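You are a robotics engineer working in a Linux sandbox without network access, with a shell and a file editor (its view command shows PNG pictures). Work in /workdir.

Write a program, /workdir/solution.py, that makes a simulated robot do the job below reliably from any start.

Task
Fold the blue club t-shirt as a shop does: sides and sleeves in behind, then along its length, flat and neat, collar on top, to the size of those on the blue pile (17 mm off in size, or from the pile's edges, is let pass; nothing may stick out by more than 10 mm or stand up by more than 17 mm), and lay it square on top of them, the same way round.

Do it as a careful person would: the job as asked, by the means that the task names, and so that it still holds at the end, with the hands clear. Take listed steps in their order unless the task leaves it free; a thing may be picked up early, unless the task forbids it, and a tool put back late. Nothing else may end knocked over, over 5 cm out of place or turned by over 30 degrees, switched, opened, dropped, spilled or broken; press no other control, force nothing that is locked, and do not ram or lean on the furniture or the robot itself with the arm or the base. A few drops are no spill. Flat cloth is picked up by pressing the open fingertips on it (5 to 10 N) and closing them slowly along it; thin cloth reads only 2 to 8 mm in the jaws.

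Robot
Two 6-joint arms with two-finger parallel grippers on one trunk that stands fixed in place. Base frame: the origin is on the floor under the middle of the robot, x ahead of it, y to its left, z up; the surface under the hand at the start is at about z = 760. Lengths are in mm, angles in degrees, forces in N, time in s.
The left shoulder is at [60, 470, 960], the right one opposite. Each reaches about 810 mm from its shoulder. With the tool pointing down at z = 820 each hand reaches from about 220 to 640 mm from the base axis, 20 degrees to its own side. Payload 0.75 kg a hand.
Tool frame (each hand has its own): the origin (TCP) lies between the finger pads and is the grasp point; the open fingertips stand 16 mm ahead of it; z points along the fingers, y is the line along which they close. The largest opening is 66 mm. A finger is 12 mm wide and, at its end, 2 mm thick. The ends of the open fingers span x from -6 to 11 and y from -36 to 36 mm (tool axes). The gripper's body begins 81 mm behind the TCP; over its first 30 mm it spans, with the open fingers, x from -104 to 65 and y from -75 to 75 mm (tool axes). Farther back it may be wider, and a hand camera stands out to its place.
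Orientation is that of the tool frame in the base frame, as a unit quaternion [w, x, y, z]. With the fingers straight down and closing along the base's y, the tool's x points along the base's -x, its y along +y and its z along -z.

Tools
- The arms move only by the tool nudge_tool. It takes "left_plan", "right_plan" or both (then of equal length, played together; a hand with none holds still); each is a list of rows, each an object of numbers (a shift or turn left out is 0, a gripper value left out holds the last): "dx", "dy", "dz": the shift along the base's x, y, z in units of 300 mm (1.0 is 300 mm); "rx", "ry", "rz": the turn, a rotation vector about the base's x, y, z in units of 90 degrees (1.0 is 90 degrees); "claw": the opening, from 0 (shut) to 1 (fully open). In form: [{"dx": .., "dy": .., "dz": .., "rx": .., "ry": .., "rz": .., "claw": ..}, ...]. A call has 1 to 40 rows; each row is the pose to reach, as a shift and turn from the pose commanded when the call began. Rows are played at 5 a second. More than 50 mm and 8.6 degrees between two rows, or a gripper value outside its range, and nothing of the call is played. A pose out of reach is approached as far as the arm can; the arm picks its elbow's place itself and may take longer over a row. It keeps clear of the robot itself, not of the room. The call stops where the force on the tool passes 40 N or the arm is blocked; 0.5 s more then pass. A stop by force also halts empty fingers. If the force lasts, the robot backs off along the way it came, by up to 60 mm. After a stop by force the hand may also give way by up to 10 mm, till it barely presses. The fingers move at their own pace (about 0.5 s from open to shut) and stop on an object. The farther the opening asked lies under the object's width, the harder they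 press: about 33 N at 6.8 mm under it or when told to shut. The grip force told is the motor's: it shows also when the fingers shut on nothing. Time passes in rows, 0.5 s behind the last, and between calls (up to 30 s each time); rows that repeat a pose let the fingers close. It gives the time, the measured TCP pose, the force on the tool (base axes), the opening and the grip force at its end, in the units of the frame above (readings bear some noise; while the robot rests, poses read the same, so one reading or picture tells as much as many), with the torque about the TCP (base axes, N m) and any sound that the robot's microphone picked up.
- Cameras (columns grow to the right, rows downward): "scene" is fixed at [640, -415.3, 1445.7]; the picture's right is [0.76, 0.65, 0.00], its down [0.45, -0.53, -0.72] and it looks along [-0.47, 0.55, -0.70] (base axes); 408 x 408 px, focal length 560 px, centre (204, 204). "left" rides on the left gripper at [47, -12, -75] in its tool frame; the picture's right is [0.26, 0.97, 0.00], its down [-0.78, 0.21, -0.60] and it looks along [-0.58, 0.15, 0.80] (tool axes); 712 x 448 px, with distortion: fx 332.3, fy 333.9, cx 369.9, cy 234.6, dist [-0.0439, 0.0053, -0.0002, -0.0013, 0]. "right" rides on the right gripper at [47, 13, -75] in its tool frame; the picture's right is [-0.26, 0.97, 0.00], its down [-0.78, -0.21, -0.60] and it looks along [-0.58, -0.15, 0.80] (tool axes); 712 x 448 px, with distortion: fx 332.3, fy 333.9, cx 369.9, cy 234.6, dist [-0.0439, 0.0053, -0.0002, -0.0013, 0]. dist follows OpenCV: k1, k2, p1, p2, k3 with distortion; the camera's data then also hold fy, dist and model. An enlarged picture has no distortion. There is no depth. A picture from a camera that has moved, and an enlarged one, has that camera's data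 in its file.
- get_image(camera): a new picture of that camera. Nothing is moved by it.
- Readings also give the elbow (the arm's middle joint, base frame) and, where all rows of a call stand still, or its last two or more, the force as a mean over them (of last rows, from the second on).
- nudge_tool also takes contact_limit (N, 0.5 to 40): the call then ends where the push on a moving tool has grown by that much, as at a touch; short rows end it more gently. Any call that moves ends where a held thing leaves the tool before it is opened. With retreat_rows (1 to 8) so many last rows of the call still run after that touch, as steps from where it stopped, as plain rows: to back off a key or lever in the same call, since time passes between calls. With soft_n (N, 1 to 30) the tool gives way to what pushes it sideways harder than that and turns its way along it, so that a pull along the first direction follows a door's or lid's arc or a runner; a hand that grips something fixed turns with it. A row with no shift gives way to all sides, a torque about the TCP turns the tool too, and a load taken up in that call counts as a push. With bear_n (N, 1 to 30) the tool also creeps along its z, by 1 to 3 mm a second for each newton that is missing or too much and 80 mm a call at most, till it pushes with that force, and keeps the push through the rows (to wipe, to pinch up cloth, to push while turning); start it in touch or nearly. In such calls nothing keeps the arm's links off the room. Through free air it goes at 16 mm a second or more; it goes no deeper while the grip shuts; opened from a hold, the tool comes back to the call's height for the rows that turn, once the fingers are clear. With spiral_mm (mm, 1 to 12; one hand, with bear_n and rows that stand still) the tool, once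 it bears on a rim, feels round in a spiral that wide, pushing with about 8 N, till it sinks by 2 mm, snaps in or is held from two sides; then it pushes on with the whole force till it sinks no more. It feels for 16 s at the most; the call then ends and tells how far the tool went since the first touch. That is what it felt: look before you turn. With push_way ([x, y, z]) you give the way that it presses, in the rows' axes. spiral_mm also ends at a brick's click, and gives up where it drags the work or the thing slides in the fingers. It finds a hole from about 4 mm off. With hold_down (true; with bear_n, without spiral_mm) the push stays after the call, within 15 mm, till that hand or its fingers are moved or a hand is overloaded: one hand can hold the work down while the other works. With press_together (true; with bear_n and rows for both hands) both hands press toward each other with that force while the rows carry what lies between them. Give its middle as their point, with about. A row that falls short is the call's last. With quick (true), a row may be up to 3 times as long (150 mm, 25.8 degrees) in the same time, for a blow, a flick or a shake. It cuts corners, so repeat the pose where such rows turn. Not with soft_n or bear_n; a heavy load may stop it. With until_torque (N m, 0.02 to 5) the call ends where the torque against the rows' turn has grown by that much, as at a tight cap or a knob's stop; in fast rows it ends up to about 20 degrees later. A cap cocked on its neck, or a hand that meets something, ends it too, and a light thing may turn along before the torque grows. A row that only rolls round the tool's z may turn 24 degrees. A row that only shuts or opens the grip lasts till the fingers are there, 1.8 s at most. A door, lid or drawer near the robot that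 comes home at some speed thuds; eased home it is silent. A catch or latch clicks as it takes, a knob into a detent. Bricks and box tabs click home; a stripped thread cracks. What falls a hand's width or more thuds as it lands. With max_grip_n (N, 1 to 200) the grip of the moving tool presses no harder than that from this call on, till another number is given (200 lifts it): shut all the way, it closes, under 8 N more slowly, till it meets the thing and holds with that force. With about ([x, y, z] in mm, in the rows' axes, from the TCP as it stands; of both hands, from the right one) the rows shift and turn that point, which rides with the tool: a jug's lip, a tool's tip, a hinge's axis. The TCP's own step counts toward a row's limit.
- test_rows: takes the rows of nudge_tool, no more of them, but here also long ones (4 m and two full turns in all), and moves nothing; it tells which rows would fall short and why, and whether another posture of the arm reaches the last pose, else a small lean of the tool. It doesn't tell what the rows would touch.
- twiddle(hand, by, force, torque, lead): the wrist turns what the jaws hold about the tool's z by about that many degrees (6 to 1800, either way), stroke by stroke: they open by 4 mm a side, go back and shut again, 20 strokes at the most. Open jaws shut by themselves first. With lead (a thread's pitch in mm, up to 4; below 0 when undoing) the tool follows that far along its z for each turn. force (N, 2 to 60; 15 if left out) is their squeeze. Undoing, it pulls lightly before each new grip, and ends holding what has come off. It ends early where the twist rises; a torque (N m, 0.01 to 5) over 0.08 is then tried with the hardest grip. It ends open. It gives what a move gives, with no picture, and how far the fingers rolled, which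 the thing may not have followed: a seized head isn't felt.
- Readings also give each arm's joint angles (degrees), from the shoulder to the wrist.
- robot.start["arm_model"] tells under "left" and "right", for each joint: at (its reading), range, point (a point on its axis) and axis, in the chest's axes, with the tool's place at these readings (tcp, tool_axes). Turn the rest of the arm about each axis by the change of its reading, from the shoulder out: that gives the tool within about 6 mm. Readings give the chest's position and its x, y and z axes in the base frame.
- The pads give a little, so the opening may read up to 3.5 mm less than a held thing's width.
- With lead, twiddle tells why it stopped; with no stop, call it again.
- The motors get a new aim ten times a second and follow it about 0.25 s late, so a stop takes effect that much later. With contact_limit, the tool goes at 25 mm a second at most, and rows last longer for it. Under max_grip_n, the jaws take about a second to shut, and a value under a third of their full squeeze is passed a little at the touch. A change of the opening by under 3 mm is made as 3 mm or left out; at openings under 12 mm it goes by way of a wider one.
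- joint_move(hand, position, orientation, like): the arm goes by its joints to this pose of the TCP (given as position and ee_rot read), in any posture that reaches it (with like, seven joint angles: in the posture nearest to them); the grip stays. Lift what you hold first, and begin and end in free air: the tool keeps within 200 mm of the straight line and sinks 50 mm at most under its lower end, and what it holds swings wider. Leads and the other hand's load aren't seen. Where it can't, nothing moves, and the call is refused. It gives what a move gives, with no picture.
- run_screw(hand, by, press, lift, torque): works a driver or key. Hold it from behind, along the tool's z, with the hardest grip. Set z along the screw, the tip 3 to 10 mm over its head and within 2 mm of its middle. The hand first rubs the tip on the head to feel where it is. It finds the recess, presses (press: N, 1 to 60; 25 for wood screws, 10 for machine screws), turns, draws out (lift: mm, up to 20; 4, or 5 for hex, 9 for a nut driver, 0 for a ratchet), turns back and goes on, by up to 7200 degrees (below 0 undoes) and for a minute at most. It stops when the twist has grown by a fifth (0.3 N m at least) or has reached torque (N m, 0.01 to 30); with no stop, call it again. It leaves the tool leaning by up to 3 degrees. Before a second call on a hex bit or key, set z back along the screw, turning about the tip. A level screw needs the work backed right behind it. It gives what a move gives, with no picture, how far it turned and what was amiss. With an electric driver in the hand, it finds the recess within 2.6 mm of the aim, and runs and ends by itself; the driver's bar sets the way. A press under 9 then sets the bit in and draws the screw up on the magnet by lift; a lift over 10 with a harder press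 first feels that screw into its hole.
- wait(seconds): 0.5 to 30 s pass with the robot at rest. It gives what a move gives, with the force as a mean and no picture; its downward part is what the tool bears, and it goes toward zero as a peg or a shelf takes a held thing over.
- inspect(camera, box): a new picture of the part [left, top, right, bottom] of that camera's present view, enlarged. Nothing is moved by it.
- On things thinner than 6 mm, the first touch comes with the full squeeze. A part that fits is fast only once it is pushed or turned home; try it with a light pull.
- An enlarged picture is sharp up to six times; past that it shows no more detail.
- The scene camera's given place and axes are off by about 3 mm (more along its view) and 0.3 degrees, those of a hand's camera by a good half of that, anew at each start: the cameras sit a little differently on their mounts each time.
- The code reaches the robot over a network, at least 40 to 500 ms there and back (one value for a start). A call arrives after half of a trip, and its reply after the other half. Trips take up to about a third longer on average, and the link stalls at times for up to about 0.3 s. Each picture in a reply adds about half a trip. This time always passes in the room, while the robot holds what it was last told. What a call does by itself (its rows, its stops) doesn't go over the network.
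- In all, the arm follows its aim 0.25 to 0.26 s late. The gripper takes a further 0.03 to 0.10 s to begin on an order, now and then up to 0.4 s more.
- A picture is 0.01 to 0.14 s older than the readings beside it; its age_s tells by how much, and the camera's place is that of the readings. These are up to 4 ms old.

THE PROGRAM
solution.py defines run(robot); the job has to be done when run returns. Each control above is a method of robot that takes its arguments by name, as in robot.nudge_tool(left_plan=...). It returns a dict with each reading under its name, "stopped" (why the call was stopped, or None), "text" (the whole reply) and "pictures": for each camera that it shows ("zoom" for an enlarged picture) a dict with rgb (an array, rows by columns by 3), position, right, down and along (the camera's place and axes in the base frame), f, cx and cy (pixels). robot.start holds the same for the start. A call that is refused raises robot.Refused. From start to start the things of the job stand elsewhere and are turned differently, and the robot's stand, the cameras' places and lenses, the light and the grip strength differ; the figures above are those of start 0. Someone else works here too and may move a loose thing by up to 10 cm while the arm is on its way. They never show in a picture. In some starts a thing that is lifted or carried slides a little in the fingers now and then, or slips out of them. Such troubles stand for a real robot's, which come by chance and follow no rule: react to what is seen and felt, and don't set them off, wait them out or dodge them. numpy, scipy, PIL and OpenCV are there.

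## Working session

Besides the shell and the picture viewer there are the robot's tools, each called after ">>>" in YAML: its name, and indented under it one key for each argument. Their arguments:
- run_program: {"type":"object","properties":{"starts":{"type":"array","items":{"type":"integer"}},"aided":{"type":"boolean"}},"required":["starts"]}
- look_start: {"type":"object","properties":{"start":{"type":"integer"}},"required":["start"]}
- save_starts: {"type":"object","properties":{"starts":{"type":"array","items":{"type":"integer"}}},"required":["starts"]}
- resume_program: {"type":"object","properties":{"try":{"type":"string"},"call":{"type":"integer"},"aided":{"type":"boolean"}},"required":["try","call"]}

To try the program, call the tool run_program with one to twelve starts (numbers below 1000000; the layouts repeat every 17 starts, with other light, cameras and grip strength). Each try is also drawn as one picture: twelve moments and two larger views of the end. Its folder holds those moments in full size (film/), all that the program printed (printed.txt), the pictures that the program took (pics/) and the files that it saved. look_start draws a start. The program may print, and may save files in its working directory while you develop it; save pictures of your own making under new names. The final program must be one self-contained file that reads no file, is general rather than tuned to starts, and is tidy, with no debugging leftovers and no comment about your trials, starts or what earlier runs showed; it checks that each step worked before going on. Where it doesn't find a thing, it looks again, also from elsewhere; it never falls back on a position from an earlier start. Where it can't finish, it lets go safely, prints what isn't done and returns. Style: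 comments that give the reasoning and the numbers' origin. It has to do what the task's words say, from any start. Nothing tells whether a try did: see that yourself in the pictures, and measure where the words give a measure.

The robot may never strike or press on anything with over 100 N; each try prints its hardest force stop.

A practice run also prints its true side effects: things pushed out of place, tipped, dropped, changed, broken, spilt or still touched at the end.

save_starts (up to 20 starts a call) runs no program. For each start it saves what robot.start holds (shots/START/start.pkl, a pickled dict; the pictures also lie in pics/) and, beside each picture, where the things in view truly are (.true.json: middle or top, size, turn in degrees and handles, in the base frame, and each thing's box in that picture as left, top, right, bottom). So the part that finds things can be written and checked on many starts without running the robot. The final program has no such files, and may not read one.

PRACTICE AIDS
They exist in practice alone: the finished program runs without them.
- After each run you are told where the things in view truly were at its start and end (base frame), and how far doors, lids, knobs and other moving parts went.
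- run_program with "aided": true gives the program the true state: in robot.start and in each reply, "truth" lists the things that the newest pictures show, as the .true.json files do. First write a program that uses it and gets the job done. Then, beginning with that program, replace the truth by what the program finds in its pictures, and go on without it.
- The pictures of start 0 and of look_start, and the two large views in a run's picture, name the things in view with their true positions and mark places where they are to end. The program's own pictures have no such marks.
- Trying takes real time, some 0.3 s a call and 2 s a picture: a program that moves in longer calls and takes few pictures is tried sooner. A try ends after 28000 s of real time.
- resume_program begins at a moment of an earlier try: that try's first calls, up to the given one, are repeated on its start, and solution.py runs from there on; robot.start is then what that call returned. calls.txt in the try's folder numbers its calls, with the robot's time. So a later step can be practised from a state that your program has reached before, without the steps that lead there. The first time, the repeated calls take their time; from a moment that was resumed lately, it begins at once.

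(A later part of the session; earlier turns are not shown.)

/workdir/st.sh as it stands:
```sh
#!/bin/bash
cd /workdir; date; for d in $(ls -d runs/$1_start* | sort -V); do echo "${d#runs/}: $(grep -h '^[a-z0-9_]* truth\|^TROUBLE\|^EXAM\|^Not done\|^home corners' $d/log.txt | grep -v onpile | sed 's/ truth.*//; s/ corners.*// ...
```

```bash
cd /workdir && cat src/a_head.py src/b_view.py src/c_arm.py
```

```text
import re
from contextlib import suppress

import numpy as np
import cv2
from scipy import ndimage
from scipy.optimize import least_squares
from scipy.spatial.transform import Rotation

HANDS = ("left", "right")
TABLE_Z = 760.0
UP = np.array([0.0, 0.0, 1.0])


def unit(v):
    v = np.asarray(v, float)
    return v / max(np.linalg.norm(v), 1e-9)


def norm(v):
    return float(np.linalg.norm(v))


def rot(vector):
    """Rotation matrix of a rotation vector in radians."""
    return cv2.Rodrigues(np.asarray(vector, float))[0]


def rotvec(matrix):
    return Rotation.from_matrix(matrix).as_rotvec()


def at(xy, height=0.0):
    """The point so far above the table."""
    return np.array([xy[0], xy[1], TABLE_Z + height])


def across(v):
    """A plane vector turned a quarter turn to the left."""
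    return np.array([-v[1], v[0]])


def heading(degrees):
    return np.array([np.cos(np.radians(degrees)), np.sin(np.radians(degrees))])


def bearing(v):
    return float(np.degrees(np.arctan2(v[1], v[0])))


def wrap(degrees):
    return (degrees + 180.0) % 360.0 - 180.0


def disc(radius):
    return cv2.getStructuringElement(cv2.MORPH_ELLIPSE, (2 * radius + 1,) * 2)


def grow(mask, radius):
    return cv2.dilate(mask.astype(np.uint8), disc(radius)) > 0


def shrink(mask, radius):
    return cv2.erode(mask.astype(np.uint8), disc(radius)) > 0


# ---------------------------------------------------------------- pictures

# Top views are drawn on one grid over the table: rows run along x, columns along y.
CELL = 1.5
GRID_ORIGIN = np.array([150.0, -810.0])
GRID_SHAPE = (520, 1000)

# Outlines of the fingers in the left camera, as tangents (right, down); the right
# camera is its mirror image. They are drawn a little wide, as the mounts vary.
OPEN_FINGERS = (
    [(-1.3, -0.27), (-0.30, -0.335), (-0.30, -0.21), (-0.90, 0.78), (-1.3, 0.78)],
    [(0.325, -0.175), (0.262, -0.07), (0.435, 0.78), (1.3, 0.78), (1.3, 0.30), (0.87, 0.13)],
)
SHUT_FINGERS = (
    [(0.01, -0.26), (-0.30, -0.13), (-0.52, -0.16), (-0.67, -0.07), (-0.79, 0.20), (-0.80, 0.38),
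     (-1.1, 0.78), (1.0, 0.78), (0.91, 0.35), (0.82, 0.13), (0.46, 0.05)],
)


def to_cells(xy):
    """Table coordinates to (column, row) of the grid."""
    return ((np.asarray(xy, float)[..., :2] - GRID_ORIGIN) / CELL)[..., ::-1]


def from_cells(cells):
    return np.asarray(cells, float)[..., ::-1] * CELL + GRID_ORIGIN


GRID_XY = from_cells(np.dstack(np.meshgrid(np.arange(GRID_SHAPE[1]),
                                           np.arange(GRID_SHAPE[0])))).astype(np.float32)


def blueness(rgb):
    """How much of a pixel's colour is blue over red, -1 to 1, whatever its brightness."""
    rgb = rgb.astype(np.float32)
    return (rgb[..., 2] - rgb[..., 0]) / (rgb[..., 2] + rgb[..., 0] + 16.0)


class View:
    """One picture with its camera; place and axes are corrected once it has been located."""

    def __init__(self, picture, camera, opening=None):
        self.camera = camera
        self.rgb = np.asarray(picture["rgb"])
        self.told_place = np.array(picture["position"], float)
        axes = np.array([picture["right"], picture["down"], picture["along"]], float).T
        self.told_axes = Rotation.from_matrix(axes).as_matrix()
        self.place, self.axes = self.told_place.copy(), self.told_axes.copy()
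        self.focal = np.array([picture["f"], picture.get("fy", picture["f"])], float)
        self.centre = np.array([picture["cx"], picture["cy"]], float)
        self.dist = np.array(picture.get("dist", np.zeros(5)), float)
        self.located = False
        self.clear = np.ones(self.rgb.shape[:2], np.uint8)
        if opening is not None:
            for outline in OPEN_FINGERS if opening > 60 else SHUT_FINGERS + OPEN_FINGERS * (opening > 12):
                outline = np.array(outline) * (1 if camera == "left" else -1, 1)
                cv2.fillPoly(self.clear, [np.int32(np.round(self.pixels(outline)))], 0)

    def pixels(self, tangents):
        x, y = tangents[..., 0], tangents[..., 1]
        k1, k2, p1, p2, k3 = self.dist.astype(x.dtype)
        r2 = np.minimum(x * x + y * y, 3.0)
        gain = 1 + r2 * (k1 + r2 * (k2 + r2 * k3))
        u = x * gain + 2 * p1 * x * y + p2 * (r2 + 2 * x * x)
        v = y * gain + 2 * p2 * x * y + p1 * (r2 + 2 * y * y)
        return np.stack([u, v], -1) * self.focal.astype(x.dtype) + self.centre.astype(x.dtype)

    def tangents(self, points):
        """Directions of base-frame points in the camera; points behind it land far outside."""
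        points = np.asarray(points)
        local = (points - self.place.astype(points.dtype)) @ self.axes.astype(points.dtype)
        return np.where(local[..., 2:] > 5, local[..., :2] / np.maximum(local[..., 2:], 5), 3)

    def project(self, points):
        return self.pixels(self.tangents(points))

    def rays(self, pixels):
        matrix = np.array([[self.focal[0], 0, self.centre[0]], [0, self.focal[1], self.centre[1]], [0, 0, 1]])
        flat = cv2.undistortPoints(np.asarray(pixels, float).reshape(-1, 1, 2), matrix, self.dist)[:, 0]
        return np.c_[flat, np.ones(len(flat))] @ self.axes.T

    def on_plane(self, pixels, height=0.0):
        rays = self.rays(pixels)
        return (self.place + rays * ((TABLE_Z + height - self.place[2]) / rays[:, 2:]))[:, :2]

    def from_above(self, height=0.0):
        """The picture redrawn on the grid: colours, what is seen, and mm per pixel there."""
        points = np.dstack([GRID_XY, np.full(GRID_SHAPE, TABLE_Z + height, np.float32)])
        uv = np.ascontiguousarray(self.project(points), np.float32)
        colours = cv2.remap(self.rgb, uv, None, cv2.INTER_LINEAR)
        seen = cv2.remap(self.clear * 255, uv, None, cv2.INTER_LINEAR) > 250
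        offset = points - self.place.astype(np.float32)
        reach = np.linalg.norm(offset, axis=2)
        depth = np.maximum(offset @ self.axes[:, 2].astype(np.float32), 1)
        coarse = np.sqrt(depth ** 3 / max(self.place[2] - TABLE_Z - height, 1)) / self.focal[0]
        return colours, seen & (reach < 4 * (self.place[2] - TABLE_Z)), coarse.astype(np.float32)

    def pattern(self):
        """The table cover's pattern from above, free of the lighting, and where it shows."""
        colours, seen, coarse = self.from_above()
        smooth = cv2.GaussianBlur(colours, (0, 0), 1.0)
        blue = shrink(blueness(smooth) > 0.15, 3)
        lit = cv2.blur(smooth.max(2), (9, 9)) > 14
        seen = shrink(seen & lit & ~grow(blue, 7), 1) & (coarse < 4.5)
        weight = seen.astype(np.float32)
        green = np.log(smooth[..., 1].astype(np.float32) + 12)
        mean = cv2.GaussianBlur(green * weight, (0, 0), 6) / (cv2.GaussianBlur(weight, (0, 0), 6) + 1e-6)
        return (green - mean) * weight, seen, coarse


def match_patches(pattern, seen, reference, known, search, half=14, most=110):
    """Pairs of table points that show the same piece of pattern in two top views."""
    size = (2 * half + 1,) * 2
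    whole = cv2.blur(seen.astype(np.float32), size) > 0.97
    whole &= cv2.blur(pattern * pattern, size) > 0.08 ** 2
    whole &= cv2.blur(known.astype(np.float32), size) > 0.8
    margin = half + search
    whole[:margin] = whole[-margin - 1:] = whole[:, :margin] = whole[:, -margin - 1:] = False
    stride = max(6, int(np.sqrt(whole.sum() / most)))
    pairs = []
    for row, col in np.argwhere(whole[::stride, ::stride]) * stride:
        patch = pattern[row - half:row + half + 1, col - half:col + half + 1]
        area = reference[row - margin:row + margin + 1, col - margin:col + margin + 1]
        score = cv2.matchTemplate(area, patch, cv2.TM_CCOEFF_NORMED)
        _, best, _, (u, v) = cv2.minMaxLoc(score)
        if best < 0.55 or not (0 < u < 2 * search and 0 < v < 2 * search):
            continue
        du = (score[v, u + 1] - score[v, u - 1]) / (2 * (2 * best - score[v, u + 1] - score[v, u - 1]) + 1e-9)
        dv = (score[v + 1, u] - score[v - 1, u]) / (2 * (2 * best - score[v + 1, u] - score[v - 1, u]) + 1e-9)
        pairs.append([(col, row), (col + u + du - search, row + v + dv - search)])
    return from_cells(np.array(pairs, float).reshape(-1, 2, 2))


def consistent(pairs, tolerance):
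    """The pairs that one mapping between two views of a plane explains."""
    if len(pairs) < 8:
        return pairs[:0]
    _, good = cv2.findHomography(pairs[:, 0], pairs[:, 1], cv2.RANSAC, tolerance)
    good = np.zeros(len(pairs), bool) if good is None else good[:, 0] > 0
    return pairs[good] if good.sum() >= max(8, 0.3 * len(pairs)) else pairs[:0]


def local_rays(view, xy):
    return (np.c_[xy, np.full(len(xy), TABLE_Z)] - view.place) @ view.axes


def hit_table(place, axes, rays):
    rays = rays @ axes.T
    return place[:2] + rays[:, :2] * ((TABLE_Z - place[2]) / rays[:, 2:])


class TableMap:
    """The pattern of the table cover as a map, on which every later picture is located.

    The arms' readings are degrees off, which is centimetres on the table; the
    pattern gives a camera's place to about a millimetre.
    """

    def __init__(self, views):
        for search, tolerance in ((40, 5.0), (10, 2.5), (4, 1.5)):
            links = self.adjust(views, search, tolerance)
        self.sum = np.zeros(GRID_SHAPE, np.float32)
        self.weight = np.zeros(GRID_SHAPE, np.float32)
        for view, count in zip(views, links):
            view.located = count >= 25
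            if view.located:
                self.add(view)

    @staticmethod
    def adjust(views, search, tolerance):
        """Move all cameras till their pictures agree; the told poses are weak anchors."""
        tops = [view.pattern() for view in views]
        ties, links = [], np.zeros(len(views), int)
        for i in range(len(views)):
            for j in range(i):
                pairs = consistent(match_patches(*tops[i][:2], *tops[j][:2], search, most=50), tolerance)
                if len(pairs):
                    ties.append((i, j, local_rays(views[i], pairs[:, 0]), local_rays(views[j], pairs[:, 1])))
                    links[[i, j]] += len(pairs)
        # Errors of the told poses as the robot's description gives them (mm, radians).
        slack = np.array([[3] * 3 + [0.005] * 3 if v.camera == "scene" else [7] * 3 + [0.07] * 3 for v in views])

        now = np.array([np.r_[v.place - v.told_place, rotvec(v.axes @ v.told_axes.T)] for v in views])

        def poses(x):
            moves = now + x.reshape(-1, 6) * slack
            return [(v.told_place + d[:3], rot(d[3:]) @ v.told_axes) for v, d in zip(views, moves)]

        def misfit(x):
            cameras = poses(x)
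            gaps = [(hit_table(*cameras[i], a) - hit_table(*cameras[j], b)).ravel() for i, j, a, b in ties]
            return np.concatenate([gap / np.sqrt(1 + np.abs(gap)) for gap in gaps] + [x + (now / slack).ravel()])

        for view, pose in zip(views, poses(least_squares(misfit, np.zeros(now.size), max_nfev=15).x)):
            view.place, view.axes = pose
        return links

    def add(self, view, only_new=False):
        pattern, seen, coarse = view.pattern()
        weight = seen / np.maximum(coarse, 1.0) ** 4
        if only_new:
            weight[self.weight > 0] *= 0.05
        self.sum += pattern * weight
        self.weight += weight

    def locate(self, view, search=30):
        """Correct a view's pose by the map; it keeps its predicted pose if too little pattern shows."""
        reference = self.sum / (self.weight + 1e-9)
        place, axes = view.place, view.axes
        slack = np.array([6.0] * 3 + [0.03] * 3)
        for reach, tolerance in ((search, 4.0), (5, 1.5)):
            pattern, seen, _ = view.pattern()
            pairs = consistent(match_patches(pattern, seen, reference, self.weight > 0, reach), tolerance)
            if len(pairs) < 12:
                view.place, view.axes = place, axes
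                return False
            rays = local_rays(view, pairs[:, 0])

            def misfit(x):
                d = x * slack
                return np.r_[(hit_table(place + d[:3], rot(d[3:]) @ axes, rays) - pairs[:, 1]).ravel(), x]

            fit = least_squares(misfit, np.zeros(6))
            view.place, view.axes = place + (fit.x * slack)[:3], rot((fit.x * slack)[3:]) @ axes
        view.located = True
        return True


def top_view(views, height=0.0):
    """One picture from above, each spot taken from the views that show it best."""
    total = np.zeros(GRID_SHAPE + (3,), np.float32)
    weights = np.zeros(GRID_SHAPE, np.float32)
    for view in views:
        colours, seen, coarse = view.from_above(height)
        inward = np.minimum(cv2.distanceTransform(seen.astype(np.uint8), cv2.DIST_L2, 3) / 15, 1)
        weight = inward ** 2 / np.maximum(coarse, 0.7) ** 6
        total += colours * weight[..., None]
        weights += weight
    return (total / (weights[..., None] + 1e-12)).astype(np.uint8), weights > 0


# ---------------------------------------------------------------- arms

TIP = np.array([2.5, 0.0, 16.0])   # middle of the fingertips in the tool frame
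JAWS = 66.0
# From the fingertips, in tool axes: the gripper's cross-shaped body; with it the open fingers and the wrist.
BODY = np.array([(x, side * y, z) for x, y in ((-106, 40), (-25, 75), (25, 75), (63, 40))
                 for side in (1, -1) for z in (-97.0, -135.0)])
HAND = np.vstack([BODY, [(x, y, 0) for x in (-9, 9) for y in (-36, 36)],
                  [(*heading(angle) * 52, -250) for angle in range(0, 360, 45)]])
WAYS = np.array([unit(np.r_[heading(angle), slope]) for angle in range(0, 360, 10) for slope in (-1, -0.4, 0, 0.4, 1)])
APART = 14.0      # the least gap between the hands; each may be some millimetres from where it is thought to be
MOST_TURN = 138.0   # of a hand from the way that its arm points; the wrist ends at 175, and leaning uses up some
# Friction holds the three big joints still while their aim is within this much of them.
PLAY = np.radians([0.27, 0.62, 0.55])
UPPER_ARM_KINK = 11.3   # the line shoulder-elbow leans this much more than the shoulder joint reads


def tool_axes(facing, lean=0.0):
    """Fingers level on the table; the tool leans by `lean` degrees, its tips toward `facing`.

    The hand camera looks toward `facing` too, and the fingers close across it.
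    """
    angles = np.stack(np.broadcast_arrays(facing, np.negative(lean)), -1)
    return Rotation.from_euler("ZY", angles, degrees=True).as_matrix() * (-1, 1, -1)


def tipped(axes, way, degrees):
    """Tool axes leaned so much, with the tips toward `way`."""
    turns = np.multiply.outer(np.radians(degrees), np.r_[-across(heading(way)), 0])
    return Rotation.from_rotvec(turns).as_matrix() @ axes


def gaps(left_tip, left_axes, right_tip, right_axes):
    """The gap between the hands for each pair from two stacks of tool axes, by the plane that parts them best."""
    left, right = (WAYS @ (tip[:, None] + axes @ HAND.T) for tip, axes in ((left_tip, left_axes), (right_tip, right_axes)))
    return (right.min(2) - left.max(2)[:, None]).max(2)
< truncated lines 344-460 >
        if not self.sightings:
            return np.zeros(6)
        places, moves, normals, sides = map(np.array, zip(*self.sightings[-40:]))
        weights = (0.5 + np.linalg.norm(places - tcp, axis=1) / 100 + 0.3 * np.minimum(self.moves - moves, 3)) ** -2
        offsets = np.linalg.solve(np.eye(6) / 0.04 ** 2 + np.tensordot(weights, normals, 1), weights @ sides)
        return self.jacobian(tcp, axes) @ offsets

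    def truth_of(self, tcp, axes, opening=None):
        error = self.error(tcp, axes)
        axes = rot(error[3:]) @ axes
        return Pose(tcp + error[:3] + axes @ TIP, axes, opening)

    def reading_for(self, pose):
        """The reading at which the tool truly has this pose."""
        tcp = pose.tip - pose.axes @ TIP
        error = self.error(tcp, pose.axes)
        error = self.error(tcp - error[:3], rot(-error[3:]) @ pose.axes)
        return tcp - error[:3], rot(-error[3:]) @ pose.axes

    def spare(self, tip, axes):
        """Degrees (or mm of clearance) left to the nearest limit, for a stack of tool axes."""
        error = self.error(tip - axes[0] @ TIP, axes[0])
        told_tcp, told_axes = tip - error[:3] - axes @ TIP, rot(-error[3:]) @ axes   # the robot's limits go by its readings
        pointing = told_axes[:, :, 2]
        wrist = told_tcp - pointing * self.hand - self.shoulder
        span, radius = np.linalg.norm(wrist, axis=1), np.linalg.norm(wrist[:, :2], axis=1)
        cosine = (self.upper ** 2 - self.fore ** 2 + span ** 2) / (2 * span * self.upper)
        upper = np.arctan2(radius, wrist[:, 2]) - np.arccos(np.minimum(cosine, 1))
        elbow = self.upper * np.c_[wrist[:, :2] * (np.sin(upper) / radius)[:, None], np.cos(upper)]
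        forearm = (wrist - elbow) / self.fore
        pitch = np.c_[-wrist[:, 1], wrist[:, 0], 0 * radius] / radius[:, None]
        ahead, aside, under = (np.sum(pointing * axis, 1) for axis in (forearm, pitch, np.cross(pitch, forearm)))
        bend, roll = np.degrees([np.arctan2(np.hypot(aside, under), ahead), np.arctan2(np.abs(aside), under)])
        hinge, fingers = np.cross(forearm, pointing), told_axes[:, :, 1]
        twist = np.degrees(np.arctan2(np.sum(fingers * np.cross(hinge, pointing), 1), np.sum(fingers * hinge, 1)))
        body = tip + np.swapaxes(axes @ BODY.T, 1, 2)
        if self.pile is not None:
            over = np.abs(self.pile.local(body)) < (PILE_LENGTH / 2 + 25, PILE_WIDTH / 2 + 25)
            body[..., 2] -= PILE_TOP * over.all(2)
        clearance = body[..., 2].min(1) - TABLE_Z
        # The arms stand on a bench: the back of the gripper must stay ahead of x = 185 or over z = 868, as test_rows tells.
        back = told_tcp[:, None] + np.swapaxes(told_axes @ (BODY[1::2] + TIP).T, 1, 2)
        bench = np.maximum(back[..., 0] - 185, back[..., 2] - 868).min(1)
        # Kept in hand: 14 mm of stretch, 1.5 degrees at the shoulder, 6 at the wrist and 8 mm under the
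        # gripper's body. Near the straight wrist, or bent upward from it, the forearm would roll over.
        return np.min([(self.upper + self.fore - 14 - span) / 5, self.most_bend - 9 - bend, 169 - np.abs(twist), clearance - 8,
                       self.most_shoulder - 1.5 - np.degrees(upper) + UPPER_ARM_KINK, bend - 20, 95 - roll, bench / 3], 0)

    def leaned(self, pose):
        """The pose, leaned in the arm's plane no more than the arm needs to reach it, and what is then spare."""
        axes = tipped(pose.axes, bearing(pose.tip - self.shoulder), sorted(range(-60, 110), key=abs))
        spare = self.spare(pose.tip, axes)
        best = np.argmax(np.minimum(spare, 0))
        return Pose(pose.tip, axes[best], pose.opening), spare[best]

    def within_reach(self, pose):
        """The pose with the lean that it needs; if no lean will do, it is drawn in toward the shoulder."""
        inward = np.r_[unit((self.shoulder - pose.tip)[:2]), 0.0]
        for short in range(0, 300, 3):
            near, spare = self.leaned(pose.shifted(inward * short, pose.opening))
            if spare >= 0:
                break
        return near

    def upright(self, tip, opening=None, turn=0.0):
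        """Fingers down at `tip`, turned so much from the way that the arm points."""
        return Pose(tip, tool_axes(bearing(tip - self.shoulder) + turn), opening)

    def gaze(self, point, turn, lean, distance):
        """A pose from which the left camera sees `point` between the open fingers, with about this turn, lean and distance."""
        changes = np.mgrid[-45:46:15, -16:41:4, -120:1:30].reshape(3, -1).T
        for turned, leaned, far in changes[np.argsort(np.linalg.norm(changes * (0.4, 1, 0.15), axis=1))] + (turn, lean, distance):
            axes = tool_axes(bearing(point - self.shoulder) + turned, leaned)
            tip = point - axes @ (np.array([44.5, -12, -91]) + far * np.array([-0.44, 0.08, 0.894]))
            if abs(turned) <= MOST_TURN and self.spare(tip, axes[None])[0] >= 0:
                return Pose(tip, axes, JAWS)
        raise Trouble("the left camera can't be brought over that place")

    def halfway(self, first, second):
        """The pose between two others. The wrist can't roll round by the back, so it takes the long way."""
        middle = first.toward(second, 0.5)
        turns = [wrap(pose.facing() - bearing(pose.tip - self.shoulder)) for pose in (first, second)]
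        return self.upright(middle.tip, middle.opening, np.mean(turns)) if np.ptp(turns) > 130 else middle

    def stances(self, tip, ridge, turns):
        """The best ways to stand at `tip` with both fingertips level, for a ridge of cloth that runs along
        `ridge`, the hand's turn being between the two `turns`: their faults, and their tool axes."""
        straight = bearing(tip - self.shoulder)
        turn, lean = np.mgrid[0:360:5, -52:53:4].reshape(2, -1)
        turn = wrap(turn + ridge - straight)
        axes = tool_axes(straight + turn, lean)
        fault = (wrap(2 * (straight + turn - ridge)) / 2) ** 2 + 0.1 * lean ** 2 + 0.005 * turn ** 2
        fault[(self.spare(tip, axes) < 0.5) | (turn < turns[0]) | (turn > turns[1])] = np.inf
        best = np.argsort(fault)[:150]
        return fault[best], axes[best]


class Trouble(Exception):
    """A step has not worked; what lies on the table has to be looked at afresh."""


class Rig:
    """Both arms and their cameras."""

    def __init__(self, robot):
        self.robot = robot
        self.arms = {hand: Arm(hand, robot.start) for hand in HANDS}
        self.map = None
        self.clock = 0.0

    def pose(self, hand):
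        """Where the hand truly is."""
        arm = self.arms[hand]
        return arm.truth_of(arm.tcp, arm.axes, arm.opening)

    def send(self, rows, **options):
        """One call of the arms' tool; the rows are aims, for each hand."""
        arguments = {}
        for hand in rows[0]:
            start = self.arms[hand].aim
            arguments[hand + "_plan"] = plan = []
            for pose in (row[hand] for row in rows):
                values = np.r_[(pose.tip - start.tip) / 300, rotvec(pose.axes @ start.axes.T) / (np.pi / 2)]
                plan.append(dict(zip(("dx", "dy", "dz", "rx", "ry", "rz"), map(float, values))))
                if pose.opening is not None:
                    plan[-1]["claw"] = float(np.clip(pose.opening / JAWS, 0, 1))
        return self.call(self.robot.nudge_tool, **arguments, **options)

    def call(self, tool, **arguments):
        try:
            reply = tool(**arguments)
        except self.robot.Refused as refusal:
            raise Trouble("a move was refused: %s" % refusal)
        self.clock = reply["clock"]
        for arm in self.arms.values():
            arm.read(reply)
        return reply

    def swing(self, hand, pose):
        """Go by the joints, into the usual posture: the way out for a wrist that has wound up against an end."""
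        arm = self.arms[hand]
        x, y, z, w = map(float, Rotation.from_matrix(pose.axes).as_quat())
        straight = bearing(pose.tip - arm.shoulder)
        self.call(self.robot.joint_move, hand=hand, position=(pose.tip - pose.axes @ TIP).tolist(), orientation=[w, x, y, z],
                  like=[-straight, 15, 0, 70, 0, 95, wrap(pose.facing() - straight)])
        arm.aim, arm.unsure = arm.likely_aim(False), True

    def play(self, plans, fine=False, **options):
        """Play rows of true poses, as many for each hand. Fine moves go on from the last one's error."""
        arms = {hand: self.arms[hand] for hand in plans}
        wanted = [{hand: Pose(*arms[hand].reading_for(pose), pose.opening) for hand, pose in zip(plans, poses)}
                  for poses in zip(*plans.values())]
        while wanted:
            offsets = {hand: arm.rest if fine else arm.offset for hand, arm in arms.items()}
            aims = [arm.aims_for([row[hand] for row in wanted], offsets[hand]) for hand, arm in arms.items()]
            rows, served, last = [], [], {hand: arm.aim for hand, arm in arms.items()}
            for index, poses in enumerate(zip(*aims)):   # no step may pass 50 mm or 8.6 degrees
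                row = dict(zip(arms, poses))
                parts = max(last[hand].steps_to(row[hand], 49.5, 8.5) for hand in arms)
                rows += [{hand: last[hand].toward(row[hand], (i + 1) / parts) for hand in arms} for i in range(parts)]
                served += [index] * (parts - 1) + [index + 1]
                last = row
            reply = self.send(rows[:40], **options)
            # A row that falls short is the call's last; that hand's aim is then as far as it has got.
            short = dict(re.findall(r"(left|right) hand out of reach[^:]*: row (\d+)", reply["text"]))
            end = min([len(rows), 40] + [int(row) for row in short.values()]) - 1
            done = max(served[end], served[end - 1] * (end > 0) + bool(short))
            for hand, arm in arms.items():
                aim = Pose(rows[end][hand].tip, rows[end][hand].axes)
                if reply["stopped"] or hand in short or norm(aim.tip - arm.tcp - offsets[hand][:3]) > 40:
                    aim = arm.likely_aim(reply["stopped"])
                # Only a free arm tells its usual error, and the first moves tell most.
                free = arm.opening > 20 and not fine and done == len(wanted)
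                trust = 1.0 if arm.unsure and not (short or reply["stopped"]) else max(0.25, 1 / (1.3 + arm.moves)) * free
                arm.arrived(aim, offsets[hand], trust)
                arm.unsure = hand in short or arm.unsure and bool(short)
            if reply["stopped"]:
                raise Trouble("a move was stopped: %s" % reply["stopped"])
            goal, wanted = wanted[done - 1], wanted[done:]
            if done and any(norm(goal[hand].tip - arm.tcp) > 45 for hand, arm in arms.items()):
                raise Trouble("an arm has fallen short")

    def reachable(self, poses, linked):
        """The poses as the arms can take them. Linked hands hold one cloth: where one falls short, both give way."""
        for _ in range(3):
            near = {hand: self.arms[hand].within_reach(pose) for hand, pose in poses.items()}
            short = max((near[hand].tip - poses[hand].tip for hand in poses), key=norm)
            if not linked or norm(short) < 1:
                break
            poses = {hand: pose.shifted(short, pose.opening) for hand, pose in poses.items()}
        if len(near) == 2:   # where the hands come close, the left one leans out of the way
            left, right = near["left"], near["right"]
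            axes = tipped(left.axes, bearing(right.tip - left.tip), np.arange(0, 60, 2.0))
            room = np.minimum(gaps(left.tip, axes, right.tip, right.axes[None])[:, 0], APART)
            room[1:] += 5 * np.minimum(self.arms["left"].spare(left.tip, axes)[1:], 0)
            near["left"] = Pose(left.tip, axes[np.argmax(room)], left.opening)
            if room.max() < APART - 6: print('DBG close', room.max(), left.tip, right.tip)  #D
        return near

    def stances(self, grips):
        """Level poses for one hand or both, clear of each other; `grips` holds what Arm.stances takes."""
        faults, axes = zip(*(self.arms[hand].stances(*grip) for hand, grip in grips.items()))
        tips, fault = [grip[0] for grip in grips.values()], faults[0]
        if len(grips) == 2:
            fault = np.where(gaps(tips[0], axes[0], tips[1], axes[1]) < APART, np.inf, np.add.outer(*faults))
        if np.isinf(fault.min()):
            return None
        best = np.unravel_index(np.argmin(fault), fault.shape)
        return {hand: Pose(tip, stack[i]) for hand, tip, stack, i in zip(grips, tips, axes, best)}

    def go(self, *waypoints, step=42.0, turn=7.5, stay=0, linked=False, fine=False):
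        """Lead the hands through waypoints (each a pose for every hand), leaning them as reach demands."""
        last, rows = {hand: self.pose(hand) for hand in waypoints[0]}, []
        for poses in waypoints:
            poses = self.reachable(poses, linked)
            middle = {hand: self.arms[hand].halfway(last[hand], poses[hand]) for hand in poses}
            count = max(middle[hand].steps_to(poses[hand], step / 2, turn / 2) for hand in poses)
            for share in np.linspace(0, 2, count + 1)[1:]:
                ends = (last, middle, share) if share < 1 else (middle, poses, share - 1)
                rows.append(self.reachable({h: ends[0][h].toward(ends[1][h], ends[2]) for h in poses}, linked))
            last = poses
        self.play({hand: [row[hand] for row in rows + rows[-1:] * stay] for hand in last}, fine)

    def settle(self, tips, tolerance=2.0, tries=2):
        """Friction leaves the fingertips some millimetres off: move on by what is missing."""
        for _ in range(tries):
            plans = {}
            for hand, tip in tips.items():
                now = self.pose(hand)
                if norm(tip - now.tip) > tolerance:
                    plans[hand] = [self.arms[hand].carried(now, (tip - now.tip) * share) for share in (0.6, 1.0)]
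            if not plans:
                break
            self.play(plans, fine=True)

    def grip(self, openings, **options):
        """Move the fingers alone."""
        self.send([{hand: self.arms[hand].aim.shifted(0, opening) for hand, opening in openings.items()}], **options)

    def view(self, hand, picture):
        """A hand camera's picture, with its pose as far as the arm's errors are known."""
        arm = self.arms[hand]
        view = View(picture, hand, arm.opening)
        error = arm.error(arm.tcp, arm.axes)
        turn = rot(error[3:])
        view.place = arm.tcp + error[:3] + turn @ (view.told_place - arm.tcp)
        view.axes = turn @ view.told_axes
        return view

    def look(self, hand):
        view = self.view(hand, self.robot.get_image(camera=hand)["pictures"][hand])
        if self.map is not None and self.map.locate(view):
            self.arms[hand].note(view)
        return view
```

>>> run_program:
  starts: [34,36,37,39,41,42,44,46,47,48,49,50]
  aided: true

```text
start 34: the program ran to its end; ended at 798 s after 300 calls; force stops 0; side effects: none; picture: runs/050_start34/film.png
truly, at the start (base frame, mm): blue club t-shirt middle [469.0, 9.0, 782.0], its own corners (two of the hem, then the upper outer ends) [[516.0, 39.0, 763.0], [466.0, 3.0, 762.0], [429.0, 66.0, 761.0], [527.0, -99.0, 762.0]], the middle of its top edge [428.0, -31.0, 762.0], 22% lying open; folded club t-shirt middle [572.0, 216.0, 791.0], turned -89.0 degrees; folded club t-shirt middle [582.0, 220.0, 770.0], turned -92.0 degrees
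truly, at the end (base frame, mm): blue club t-shirt middle [566.0, 209.0, 819.0], its own corners (two of the hem, then the upper outer ends) [[635.0, 252.0, 807.0], [638.0, 153.0, 806.0], [597.0, 232.0, 807.0], [640.0, 213.0, 817.0]], the middle of its top edge [681.0, 207.0, 803.0], 26% lying open
truly, parts that move: clipper lever turns from 0 (shut) to 16 (open) degrees: -0 at the start, -0 to -0 on the way, -0 at the end

start 36: the program ran to its end; ended at 753 s after 342 calls; force stops 2, the hardest at 50 N; side effects: none; picture: runs/050_start36/film.png
truly, at the start (base frame, mm): blue club t-shirt middle [405.0, 153.0, 782.0], its own corners (two of the hem, then the upper outer ends) [[442.0, 194.0, 763.0], [404.0, 146.0, 762.0], [351.0, 196.0, 761.0], [492.0, 65.0, 762.0]], the middle of its top edge [377.0, 102.0, 762.0], 22% lying open; folded club t-shirt middle [506.0, 416.0, 791.0], turned -65.0 degrees; folded club t-shirt middle [513.0, 422.0, 770.0], turned -68.0 degrees; stringing awl middle [746.0, 617.0, 766.0], turned 70.0 degrees; string hook middle [753.0, 553.0, 765.0], turned 96.0 degrees
truly, at the end (base frame, mm): blue club t-shirt middle [475.0, 432.0, 821.0], its own corners (two of the hem, then the upper outer ends) [[533.0, 483.0, 803.0], [532.0, 417.0, 803.0], [468.0, 458.0, 819.0], [532.0, 464.0, 824.0]], the middle of its top edge [576.0, 517.0, 803.0], 27% lying open
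truly, parts that move: clipper lever turns from 0 (shut) to 16 (open) degrees: -0 at the start, -0 to -0 on the way, -0 at the end; pliers handle turns from 0 (shut) to 32 (open) degrees: -0 at the start, -0 to -0 on the way, -0 at the end

start 37: the program ran to its end; ended at 760 s after 323 calls; force stops 0; side effects: none; picture: runs/050_start37/film.png
truly, at the start (base frame, mm): blue club t-shirt middle [435.0, 150.0, 782.0], its own corners (two of the hem, then the upper outer ends) [[485.0, 174.0, 763.0], [431.0, 144.0, 762.0], [401.0, 211.0, 761.0], [481.0, 36.0, 762.0]], the middle of its top edge [390.0, 114.0, 762.0], 22% lying open; folded club t-shirt middle [452.0, 415.0, 791.0], turned -92.0 degrees; folded club t-shirt middle [462.0, 417.0, 770.0], turned -94.0 degrees
truly, at the end (base frame, mm): blue club t-shirt middle [328.0, -243.0, 774.0], its own corners (two of the hem, then the upper outer ends) [[304.0, -453.0, 782.0], [414.0, -194.0, 778.0], [326.0, 4.0, 765.0], [301.0, -464.0, 782.0]], the middle of its top edge [409.0, -247.0, 763.0], 32% lying open; folded club t-shirt middle [442.0, 418.0, 791.0], turned -87.0 degrees

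start 39: the program ran to its end; ended at 653 s after 301 calls; force stops 0; side effects: none; picture: runs/050_start39/film.png
truly, at the start (base frame, mm): blue club t-shirt middle [409.0, 146.0, 782.0], its own corners (two of the hem, then the upper outer ends) [[457.0, 174.0, 763.0], [406.0, 140.0, 762.0], [371.0, 204.0, 761.0], [464.0, 36.0, 762.0]], the middle of its top edge [367.0, 107.0, 762.0], 22% lying open; folded club t-shirt middle [492.0, 453.0, 791.0], turned -86.0 degrees; folded club t-shirt middle [504.0, 459.0, 770.0], turned -89.0 degrees
truly, at the end (base frame, mm): blue club t-shirt middle [371.0, -226.0, 767.0], its own corners (two of the hem, then the upper outer ends) [[267.0, 35.0, 769.0], [469.0, -202.0, 762.0], [265.0, -483.0, 769.0], [556.0, -94.0, 766.0]], the middle of its top edge [477.0, -346.0, 762.0], 60% lying open
truly, parts that move: clipper lever turns from 0 (shut) to 16 (open) degrees: -0 at the start, -0 to -0 on the way, -0 at the end; pliers handle turns from 0 (shut) to 32 (open) degrees: -0 at the start, -0 to -0 on the way, -0 at the end

start 41: the program ran to its end; ended at 870 s after 372 calls; force stops 0; side effects: none; picture: runs/050_start41/film.png
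truly, at the start (base frame, mm): blue club t-shirt middle [445.0, -115.0, 782.0], its own corners (two of the hem, then the upper outer ends) [[493.0, -87.0, 763.0], [442.0, -121.0, 762.0], [407.0, -57.0, 761.0], [501.0, -225.0, 762.0]], the middle of its top edge [403.0, -154.0, 762.0], 22% lying open; folded club t-shirt middle [476.0, 192.0, 791.0], turned -103.0 degrees; folded club t-shirt middle [485.0, 191.0, 770.0], turned -106.0 degrees
truly, at the end (base frame, mm): blue club t-shirt middle [449.0, 187.0, 818.0], its own corners (two of the hem, then the upper outer ends) [[526.0, 204.0, 803.0], [501.0, 109.0, 804.0], [481.0, 191.0, 814.0], [511.0, 167.0, 822.0]], the middle of its top edge [572.0, 194.0, 803.0], 27% lying open

start 42: the program ran to its end; ended at 621 s after 253 calls; force stops 0; side effects: none; picture: runs/050_start42/film.png
truly, at the start (base frame, mm): blue club t-shirt middle [418.0, -125.0, 782.0], its own corners (two of the hem, then the upper outer ends) [[468.0, -101.0, 763.0], [414.0, -130.0, 762.0], [385.0, -63.0, 761.0], [464.0, -239.0, 762.0]], the middle of its top edge [373.0, -160.0, 762.0], 22% lying open; folded club t-shirt middle [517.0, 263.0, 791.0], turned -73.0 degrees; folded club t-shirt middle [527.0, 274.0, 770.0], turned -76.0 degrees
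truly, at the end (base frame, mm): blue club t-shirt middle [356.0, -169.0, 771.0], its own corners (two of the hem, then the upper outer ends) [[257.0, 86.0, 769.0], [327.0, -80.0, 789.0], [254.0, -410.0, 783.0], [558.0, -69.0, 767.0]], the middle of its top edge [446.0, -293.0, 762.0], 54% lying open

start 44: the program ran to its end; ended at 612 s after 246 calls; force stops 0; side effects: none; picture: runs/050_start44/film.png
truly, at the start (base frame, mm): blue club t-shirt middle [447.0, 16.0, 782.0], its own corners (two of the hem, then the upper outer ends) [[502.0, 19.0, 763.0], [441.0, 12.0, 762.0], [440.0, 86.0, 761.0], [446.0, -107.0, 761.0]], the middle of its top edge [392.0, 1.0, 762.0], 22% lying open; folded club t-shirt middle [503.0, 250.0, 791.0], turned -95.0 degrees; folded club t-shirt middle [513.0, 248.0, 770.0], turned -98.0 degrees
truly, at the end (base frame, mm): blue club t-shirt middle [414.0, -172.0, 767.0], its own corners (two of the hem, then the upper outer ends) [[320.0, -441.0, 773.0], [508.0, -213.0, 770.0], [293.0, 77.0, 770.0], [615.0, -278.0, 768.0]], the middle of its top edge [511.0, -38.0, 762.0], 63% lying open

start 46: the program ran to its end; ended at 622 s after 289 calls; force stops 0; side effects: none; picture: runs/050_start46/film.png
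truly, at the start (base frame, mm): blue club t-shirt middle [456.0, -50.0, 782.0], its own corners (two of the hem, then the upper outer ends) [[507.0, -28.0, 763.0], [451.0, -55.0, 762.0], [425.0, 13.0, 761.0], [495.0, -166.0, 762.0]], the middle of its top edge [409.0, -83.0, 762.0], 22% lying open; folded club t-shirt middle [488.0, 257.0, 791.0], turned -72.0 degrees; folded club t-shirt middle [497.0, 267.0, 770.0], turned -74.0 degrees
truly, at the end (base frame, mm): blue club t-shirt middle [412.0, -229.0, 767.0], its own corners (two of the hem, then the upper outer ends) [[333.0, -457.0, 769.0], [470.0, -246.0, 774.0], [317.0, 30.0, 765.0], [594.0, -367.0, 769.0]], the middle of its top edge [536.0, -114.0, 762.0], 67% lying open

start 47: the program ran to its end; ended at 609 s after 226 calls; force stops 0; side effects: none; picture: runs/050_start47/film.png
truly, at the start (base frame, mm): blue club t-shirt middle [498.0, 87.0, 782.0], its own corners (two of the hem, then the upper outer ends) [[543.0, 119.0, 763.0], [495.0, 80.0, 762.0], [454.0, 141.0, 761.0], [563.0, -18.0, 762.0]], the middle of its top edge [460.0, 44.0, 762.0], 22% lying open; folded club t-shirt middle [594.0, 359.0, 791.0], turned -64.0 degrees; folded club t-shirt middle [601.0, 364.0, 770.0], turned -67.0 degrees
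truly, at the end (base frame, mm): blue club t-shirt middle [447.0, -148.0, 768.0], its own corners (two of the hem, then the upper outer ends) [[379.0, 76.0, 762.0], [584.0, -132.0, 781.0], [367.0, -399.0, 767.0], [613.0, -12.0, 768.0]], the middle of its top edge [532.0, -265.0, 762.0], 58% lying open

start 48: the program ran to its end; ended at 831 s after 357 calls; force stops 0; side effects: none; picture: runs/050_start48/film.png
truly, at the start (base frame, mm): blue club t-shirt middle [490.0, -12.0, 782.0], its own corners (two of the hem, then the upper outer ends) [[539.0, 14.0, 763.0], [486.0, -18.0, 762.0], [454.0, 48.0, 761.0], [539.0, -125.0, 762.0]], the middle of its top edge [446.0, -49.0, 762.0], 22% lying open; folded club t-shirt middle [577.0, 222.0, 791.0], turned -107.0 degrees; folded club t-shirt middle [587.0, 223.0, 770.0], turned -109.0 degrees
truly, at the end (base frame, mm): blue club t-shirt middle [563.0, 242.0, 819.0], its own corners (two of the hem, then the upper outer ends) [[604.0, 236.0, 804.0], [616.0, 166.0, 807.0], [608.0, 219.0, 811.0], [619.0, 226.0, 826.0]], the middle of its top edge [691.0, 231.0, 803.0], 29% lying open
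truly, parts that move: clipper lever turns from 0 (shut) to 16 (open) degrees: -0 at the start, -0 to -0 on the way, -0 at the end; pliers handle turns from 0 (shut) to 32 (open) degrees: -0 at the start, -0 to -0 on the way, -0 at the end

start 49: the program ran to its end; ended at 865 s after 361 calls; force stops 0; side effects: none; picture: runs/050_start49/film.png
truly, at the start (base frame, mm): blue club t-shirt middle [538.0, -133.0, 782.0], its own corners (two of the hem, then the upper outer ends) [[593.0, -128.0, 763.0], [532.0, -137.0, 762.0], [529.0, -63.0, 761.0], [539.0, -256.0, 762.0]], the middle of its top edge [483.0, -150.0, 762.0], 22% lying open; folded club t-shirt middle [566.0, 253.0, 791.0], turned -95.0 degrees; folded club t-shirt middle [576.0, 251.0, 770.0], turned -98.0 degrees
truly, at the end (base frame, mm): blue club t-shirt middle [545.0, 273.0, 819.0], its own corners (two of the hem, then the upper outer ends) [[634.0, 292.0, 803.0], [633.0, 198.0, 813.0], [544.0, 265.0, 807.0], [591.0, 253.0, 830.0]], the middle of its top edge [647.0, 291.0, 815.0], 24% lying open
truly, parts that move: pliers handle turns from 0 (shut) to 32 (open) degrees: -0 at the start, -0 to -0 on the way, -0 at the end; clipper lever turns from 0 (shut) to 16 (open) degrees: -0 at the start, -0 to -0 on the way, -0 at the end

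start 50: the program ran to its end; ended at 750 s after 338 calls; force stops 0; side effects: none; picture: runs/050_start50/film.png
truly, at the start (base frame, mm): blue club t-shirt middle [414.0, 24.0, 782.0], its own corners (two of the hem, then the upper outer ends) [[463.0, 50.0, 763.0], [410.0, 18.0, 762.0], [378.0, 84.0, 761.0], [464.0, -88.0, 762.0]], the middle of its top edge [370.0, -13.0, 762.0], 22% lying open; folded club t-shirt middle [532.0, 238.0, 791.0], turned -116.0 degrees; folded club t-shirt middle [541.0, 242.0, 770.0], turned -119.0 degrees
truly, at the end (base frame, mm): blue club t-shirt middle [415.0, -239.0, 766.0], its own corners (two of the hem, then the upper outer ends) [[306.0, -501.0, 770.0], [510.0, -288.0, 773.0], [313.0, 13.0, 779.0], [610.0, -353.0, 771.0]], the middle of its top edge [512.0, -107.0, 762.0], 63% lying open
truly, parts that move: pliers handle turns from 0 (shut) to 32 (open) degrees: -0 at the start, -0 to -0 on the way, -0 at the end; clipper lever turns from 0 (shut) to 16 (open) degrees: -0 at the start, -0 to -0 on the way, -0 at the end
```

```bash
cd /workdir; ls runs | tail -14; ./st.sh 050
```

```text
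048_start33
049_start1
050_start34
050_start36
050_start37
050_start39
050_start41
050_start42
050_start44
050_start46
050_start47
050_start48
050_start49
050_start50
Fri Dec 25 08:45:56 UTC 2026
050_start34: 61_line 96_line 136_open 178_line 208_open 251_line 285_line 319_open 365_line 399_open 444_turn 495_turn 526_strip 565_packet 612_ready 680_exam the shirt does not cover the pile ('the shirt does not cover the pile') 700_trouble 731_exam the shirt does not cover the pile ('the shirt does not cover the pile') Not done: the shirt does not lie folded on the pile as asked (the shirt does not cover the home 

050_start36: 50_line 81_line 113_open 186_open 287_turn 329_turn 405_turn 434_strip 468_packet 538_ready 594_exam ('the shirt stands up by 31 mm') 611_trouble 638_exam ('the shirt stands up by 31 mm') Not done: the shirt does not lie folded on the pile as asked (the shirt stands up by 31 mm home 

050_start37: 54_line 85_line 124_open 157_open 200_turn 243_turn 289_turn 321_strip 355_packet 403_ready 462_exam ('the shirt stands up by 29 mm') 479_trouble 504_exam ('the shirt stands up by 29 mm') 521_trouble 582_off 631_line 658_line 691_open ('the shirt has not come to lie flat') Not done: the shirt does not lie folded on the pile as asked (the shirt has not come to li home 

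050_start39: 50_line 81_line 113_open 166_open 212_turn 244_strip 280_packet 352_ready ('the cloth is out of 373_trouble 386_ready ('the cloth is out of 406_trouble 444_line 487_open 519_line 554_line 586_open ('the shirt has not come to lie flat') Not done: the shirt does not lie folded on the pile as asked (the shirt has not come to li home 

050_start41: 54_line 85_line 117_open 163_turn 195_strip 228_packet ("the folded shirt is not of the pile's size") 249_trouble ("the folded shirt is not of the pile's size") 270_trouble 304_line 331_open 368_line 398_line 434_open 474_line 506_open 544_turn 594_turn 622_strip 658_packet 699_ready 759_exam 795_exam ('the shirt stands up by 25 mm') 812_trouble 837_exam ('the shirt stands up by 25 mm') Not done: the shirt does not lie folded on the pile as asked (the shirt stands up by 25 mm home 

050_start42: 54_line 85_line 117_open 155_line 204_open 242_line 272_line 303_open 340_line 375_open 418_line 448_line 478_open 513_line 539_open 580_line 610_open ('the shirt has not come to lie flat') Not done: the shirt does not lie folded on the pile as asked (the shirt has not come to li home 

050_start44: 55_line 87_line 119_open 165_turn 209_turn 255_turn 287_strip 320_packet ("the folded shirt is not of the pile's size") 341_trouble ("the folded shirt is not of the pile's size") 362_trouble 401_line 431_open 470_line 501_line 539_open 575_line 602_open ('the shirt has not come to lie flat') Not done: the shirt does not lie folded on the pile as asked (the shirt has not come to li home 

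050_start46: 49_line 79_line 112_open 157_turn 189_strip 224_packet 286_ready 340_exam ('the shirt stands up by 27 mm') 357_trouble 381_exam ('the shirt stands up by 27 mm') 397_trouble 455_off 497_line 527_line 565_open ('the shirt has not come to lie flat') Not done: the shirt does not lie folded on the pile as asked (the shirt has not come to li home 

050_start47: 55_line 85_line 121_open 157_open 196_line 230_open 274_turn 331_turn ('the cloth is out of 355_trouble ('the cloth is out of 379_trouble 417_line 452_line 488_open 529_line 559_open 598_open ('the shirt has not come to lie flat') Not done: the shirt does not lie folded on the pile as asked (the shirt has not come to li home 

050_start48: 48_line 78_line 111_open 160_turn 195_line 227_open 272_turn 316_turn 361_turn ('the cloth is out of 382_trouble ('the cloth is out of 402_trouble 435_line 471_open 517_turn 544_strip 577_packet 639_ready 698_exam 734_exam 771_exam home 

050_start49: 51_line 83_line 116_open 163_turn 203_line 231_open 276_turn 316_line 342_line 376_open 420_turn 460_turn 507_turn 539_strip 575_packet 645_ready 707_exam ('the shirt stands up by 27 mm') 725_trouble 753_exam ('the shirt stands up by 27 mm') Not done: the shirt does not lie folded on the pile as asked (the shirt stands up by 27 mm home 

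050_start50: 47_line 76_line 112_open 161_turn ('the cloth is out of 183_trouble ('the cloth is out of 203_trouble 247_turn 320_turn 355_strip 387_packet 447_ready 498_exam ('the shirt stands up by 31 mm') 513_trouble 537_exam ('the shirt stands up by 31 mm') 552_trouble 585_off 629_line 654_line 690_open ('the shirt has not come to lie flat') Not done: the shirt does not lie folded on the pile as asked (the shirt has not come to li home 
```

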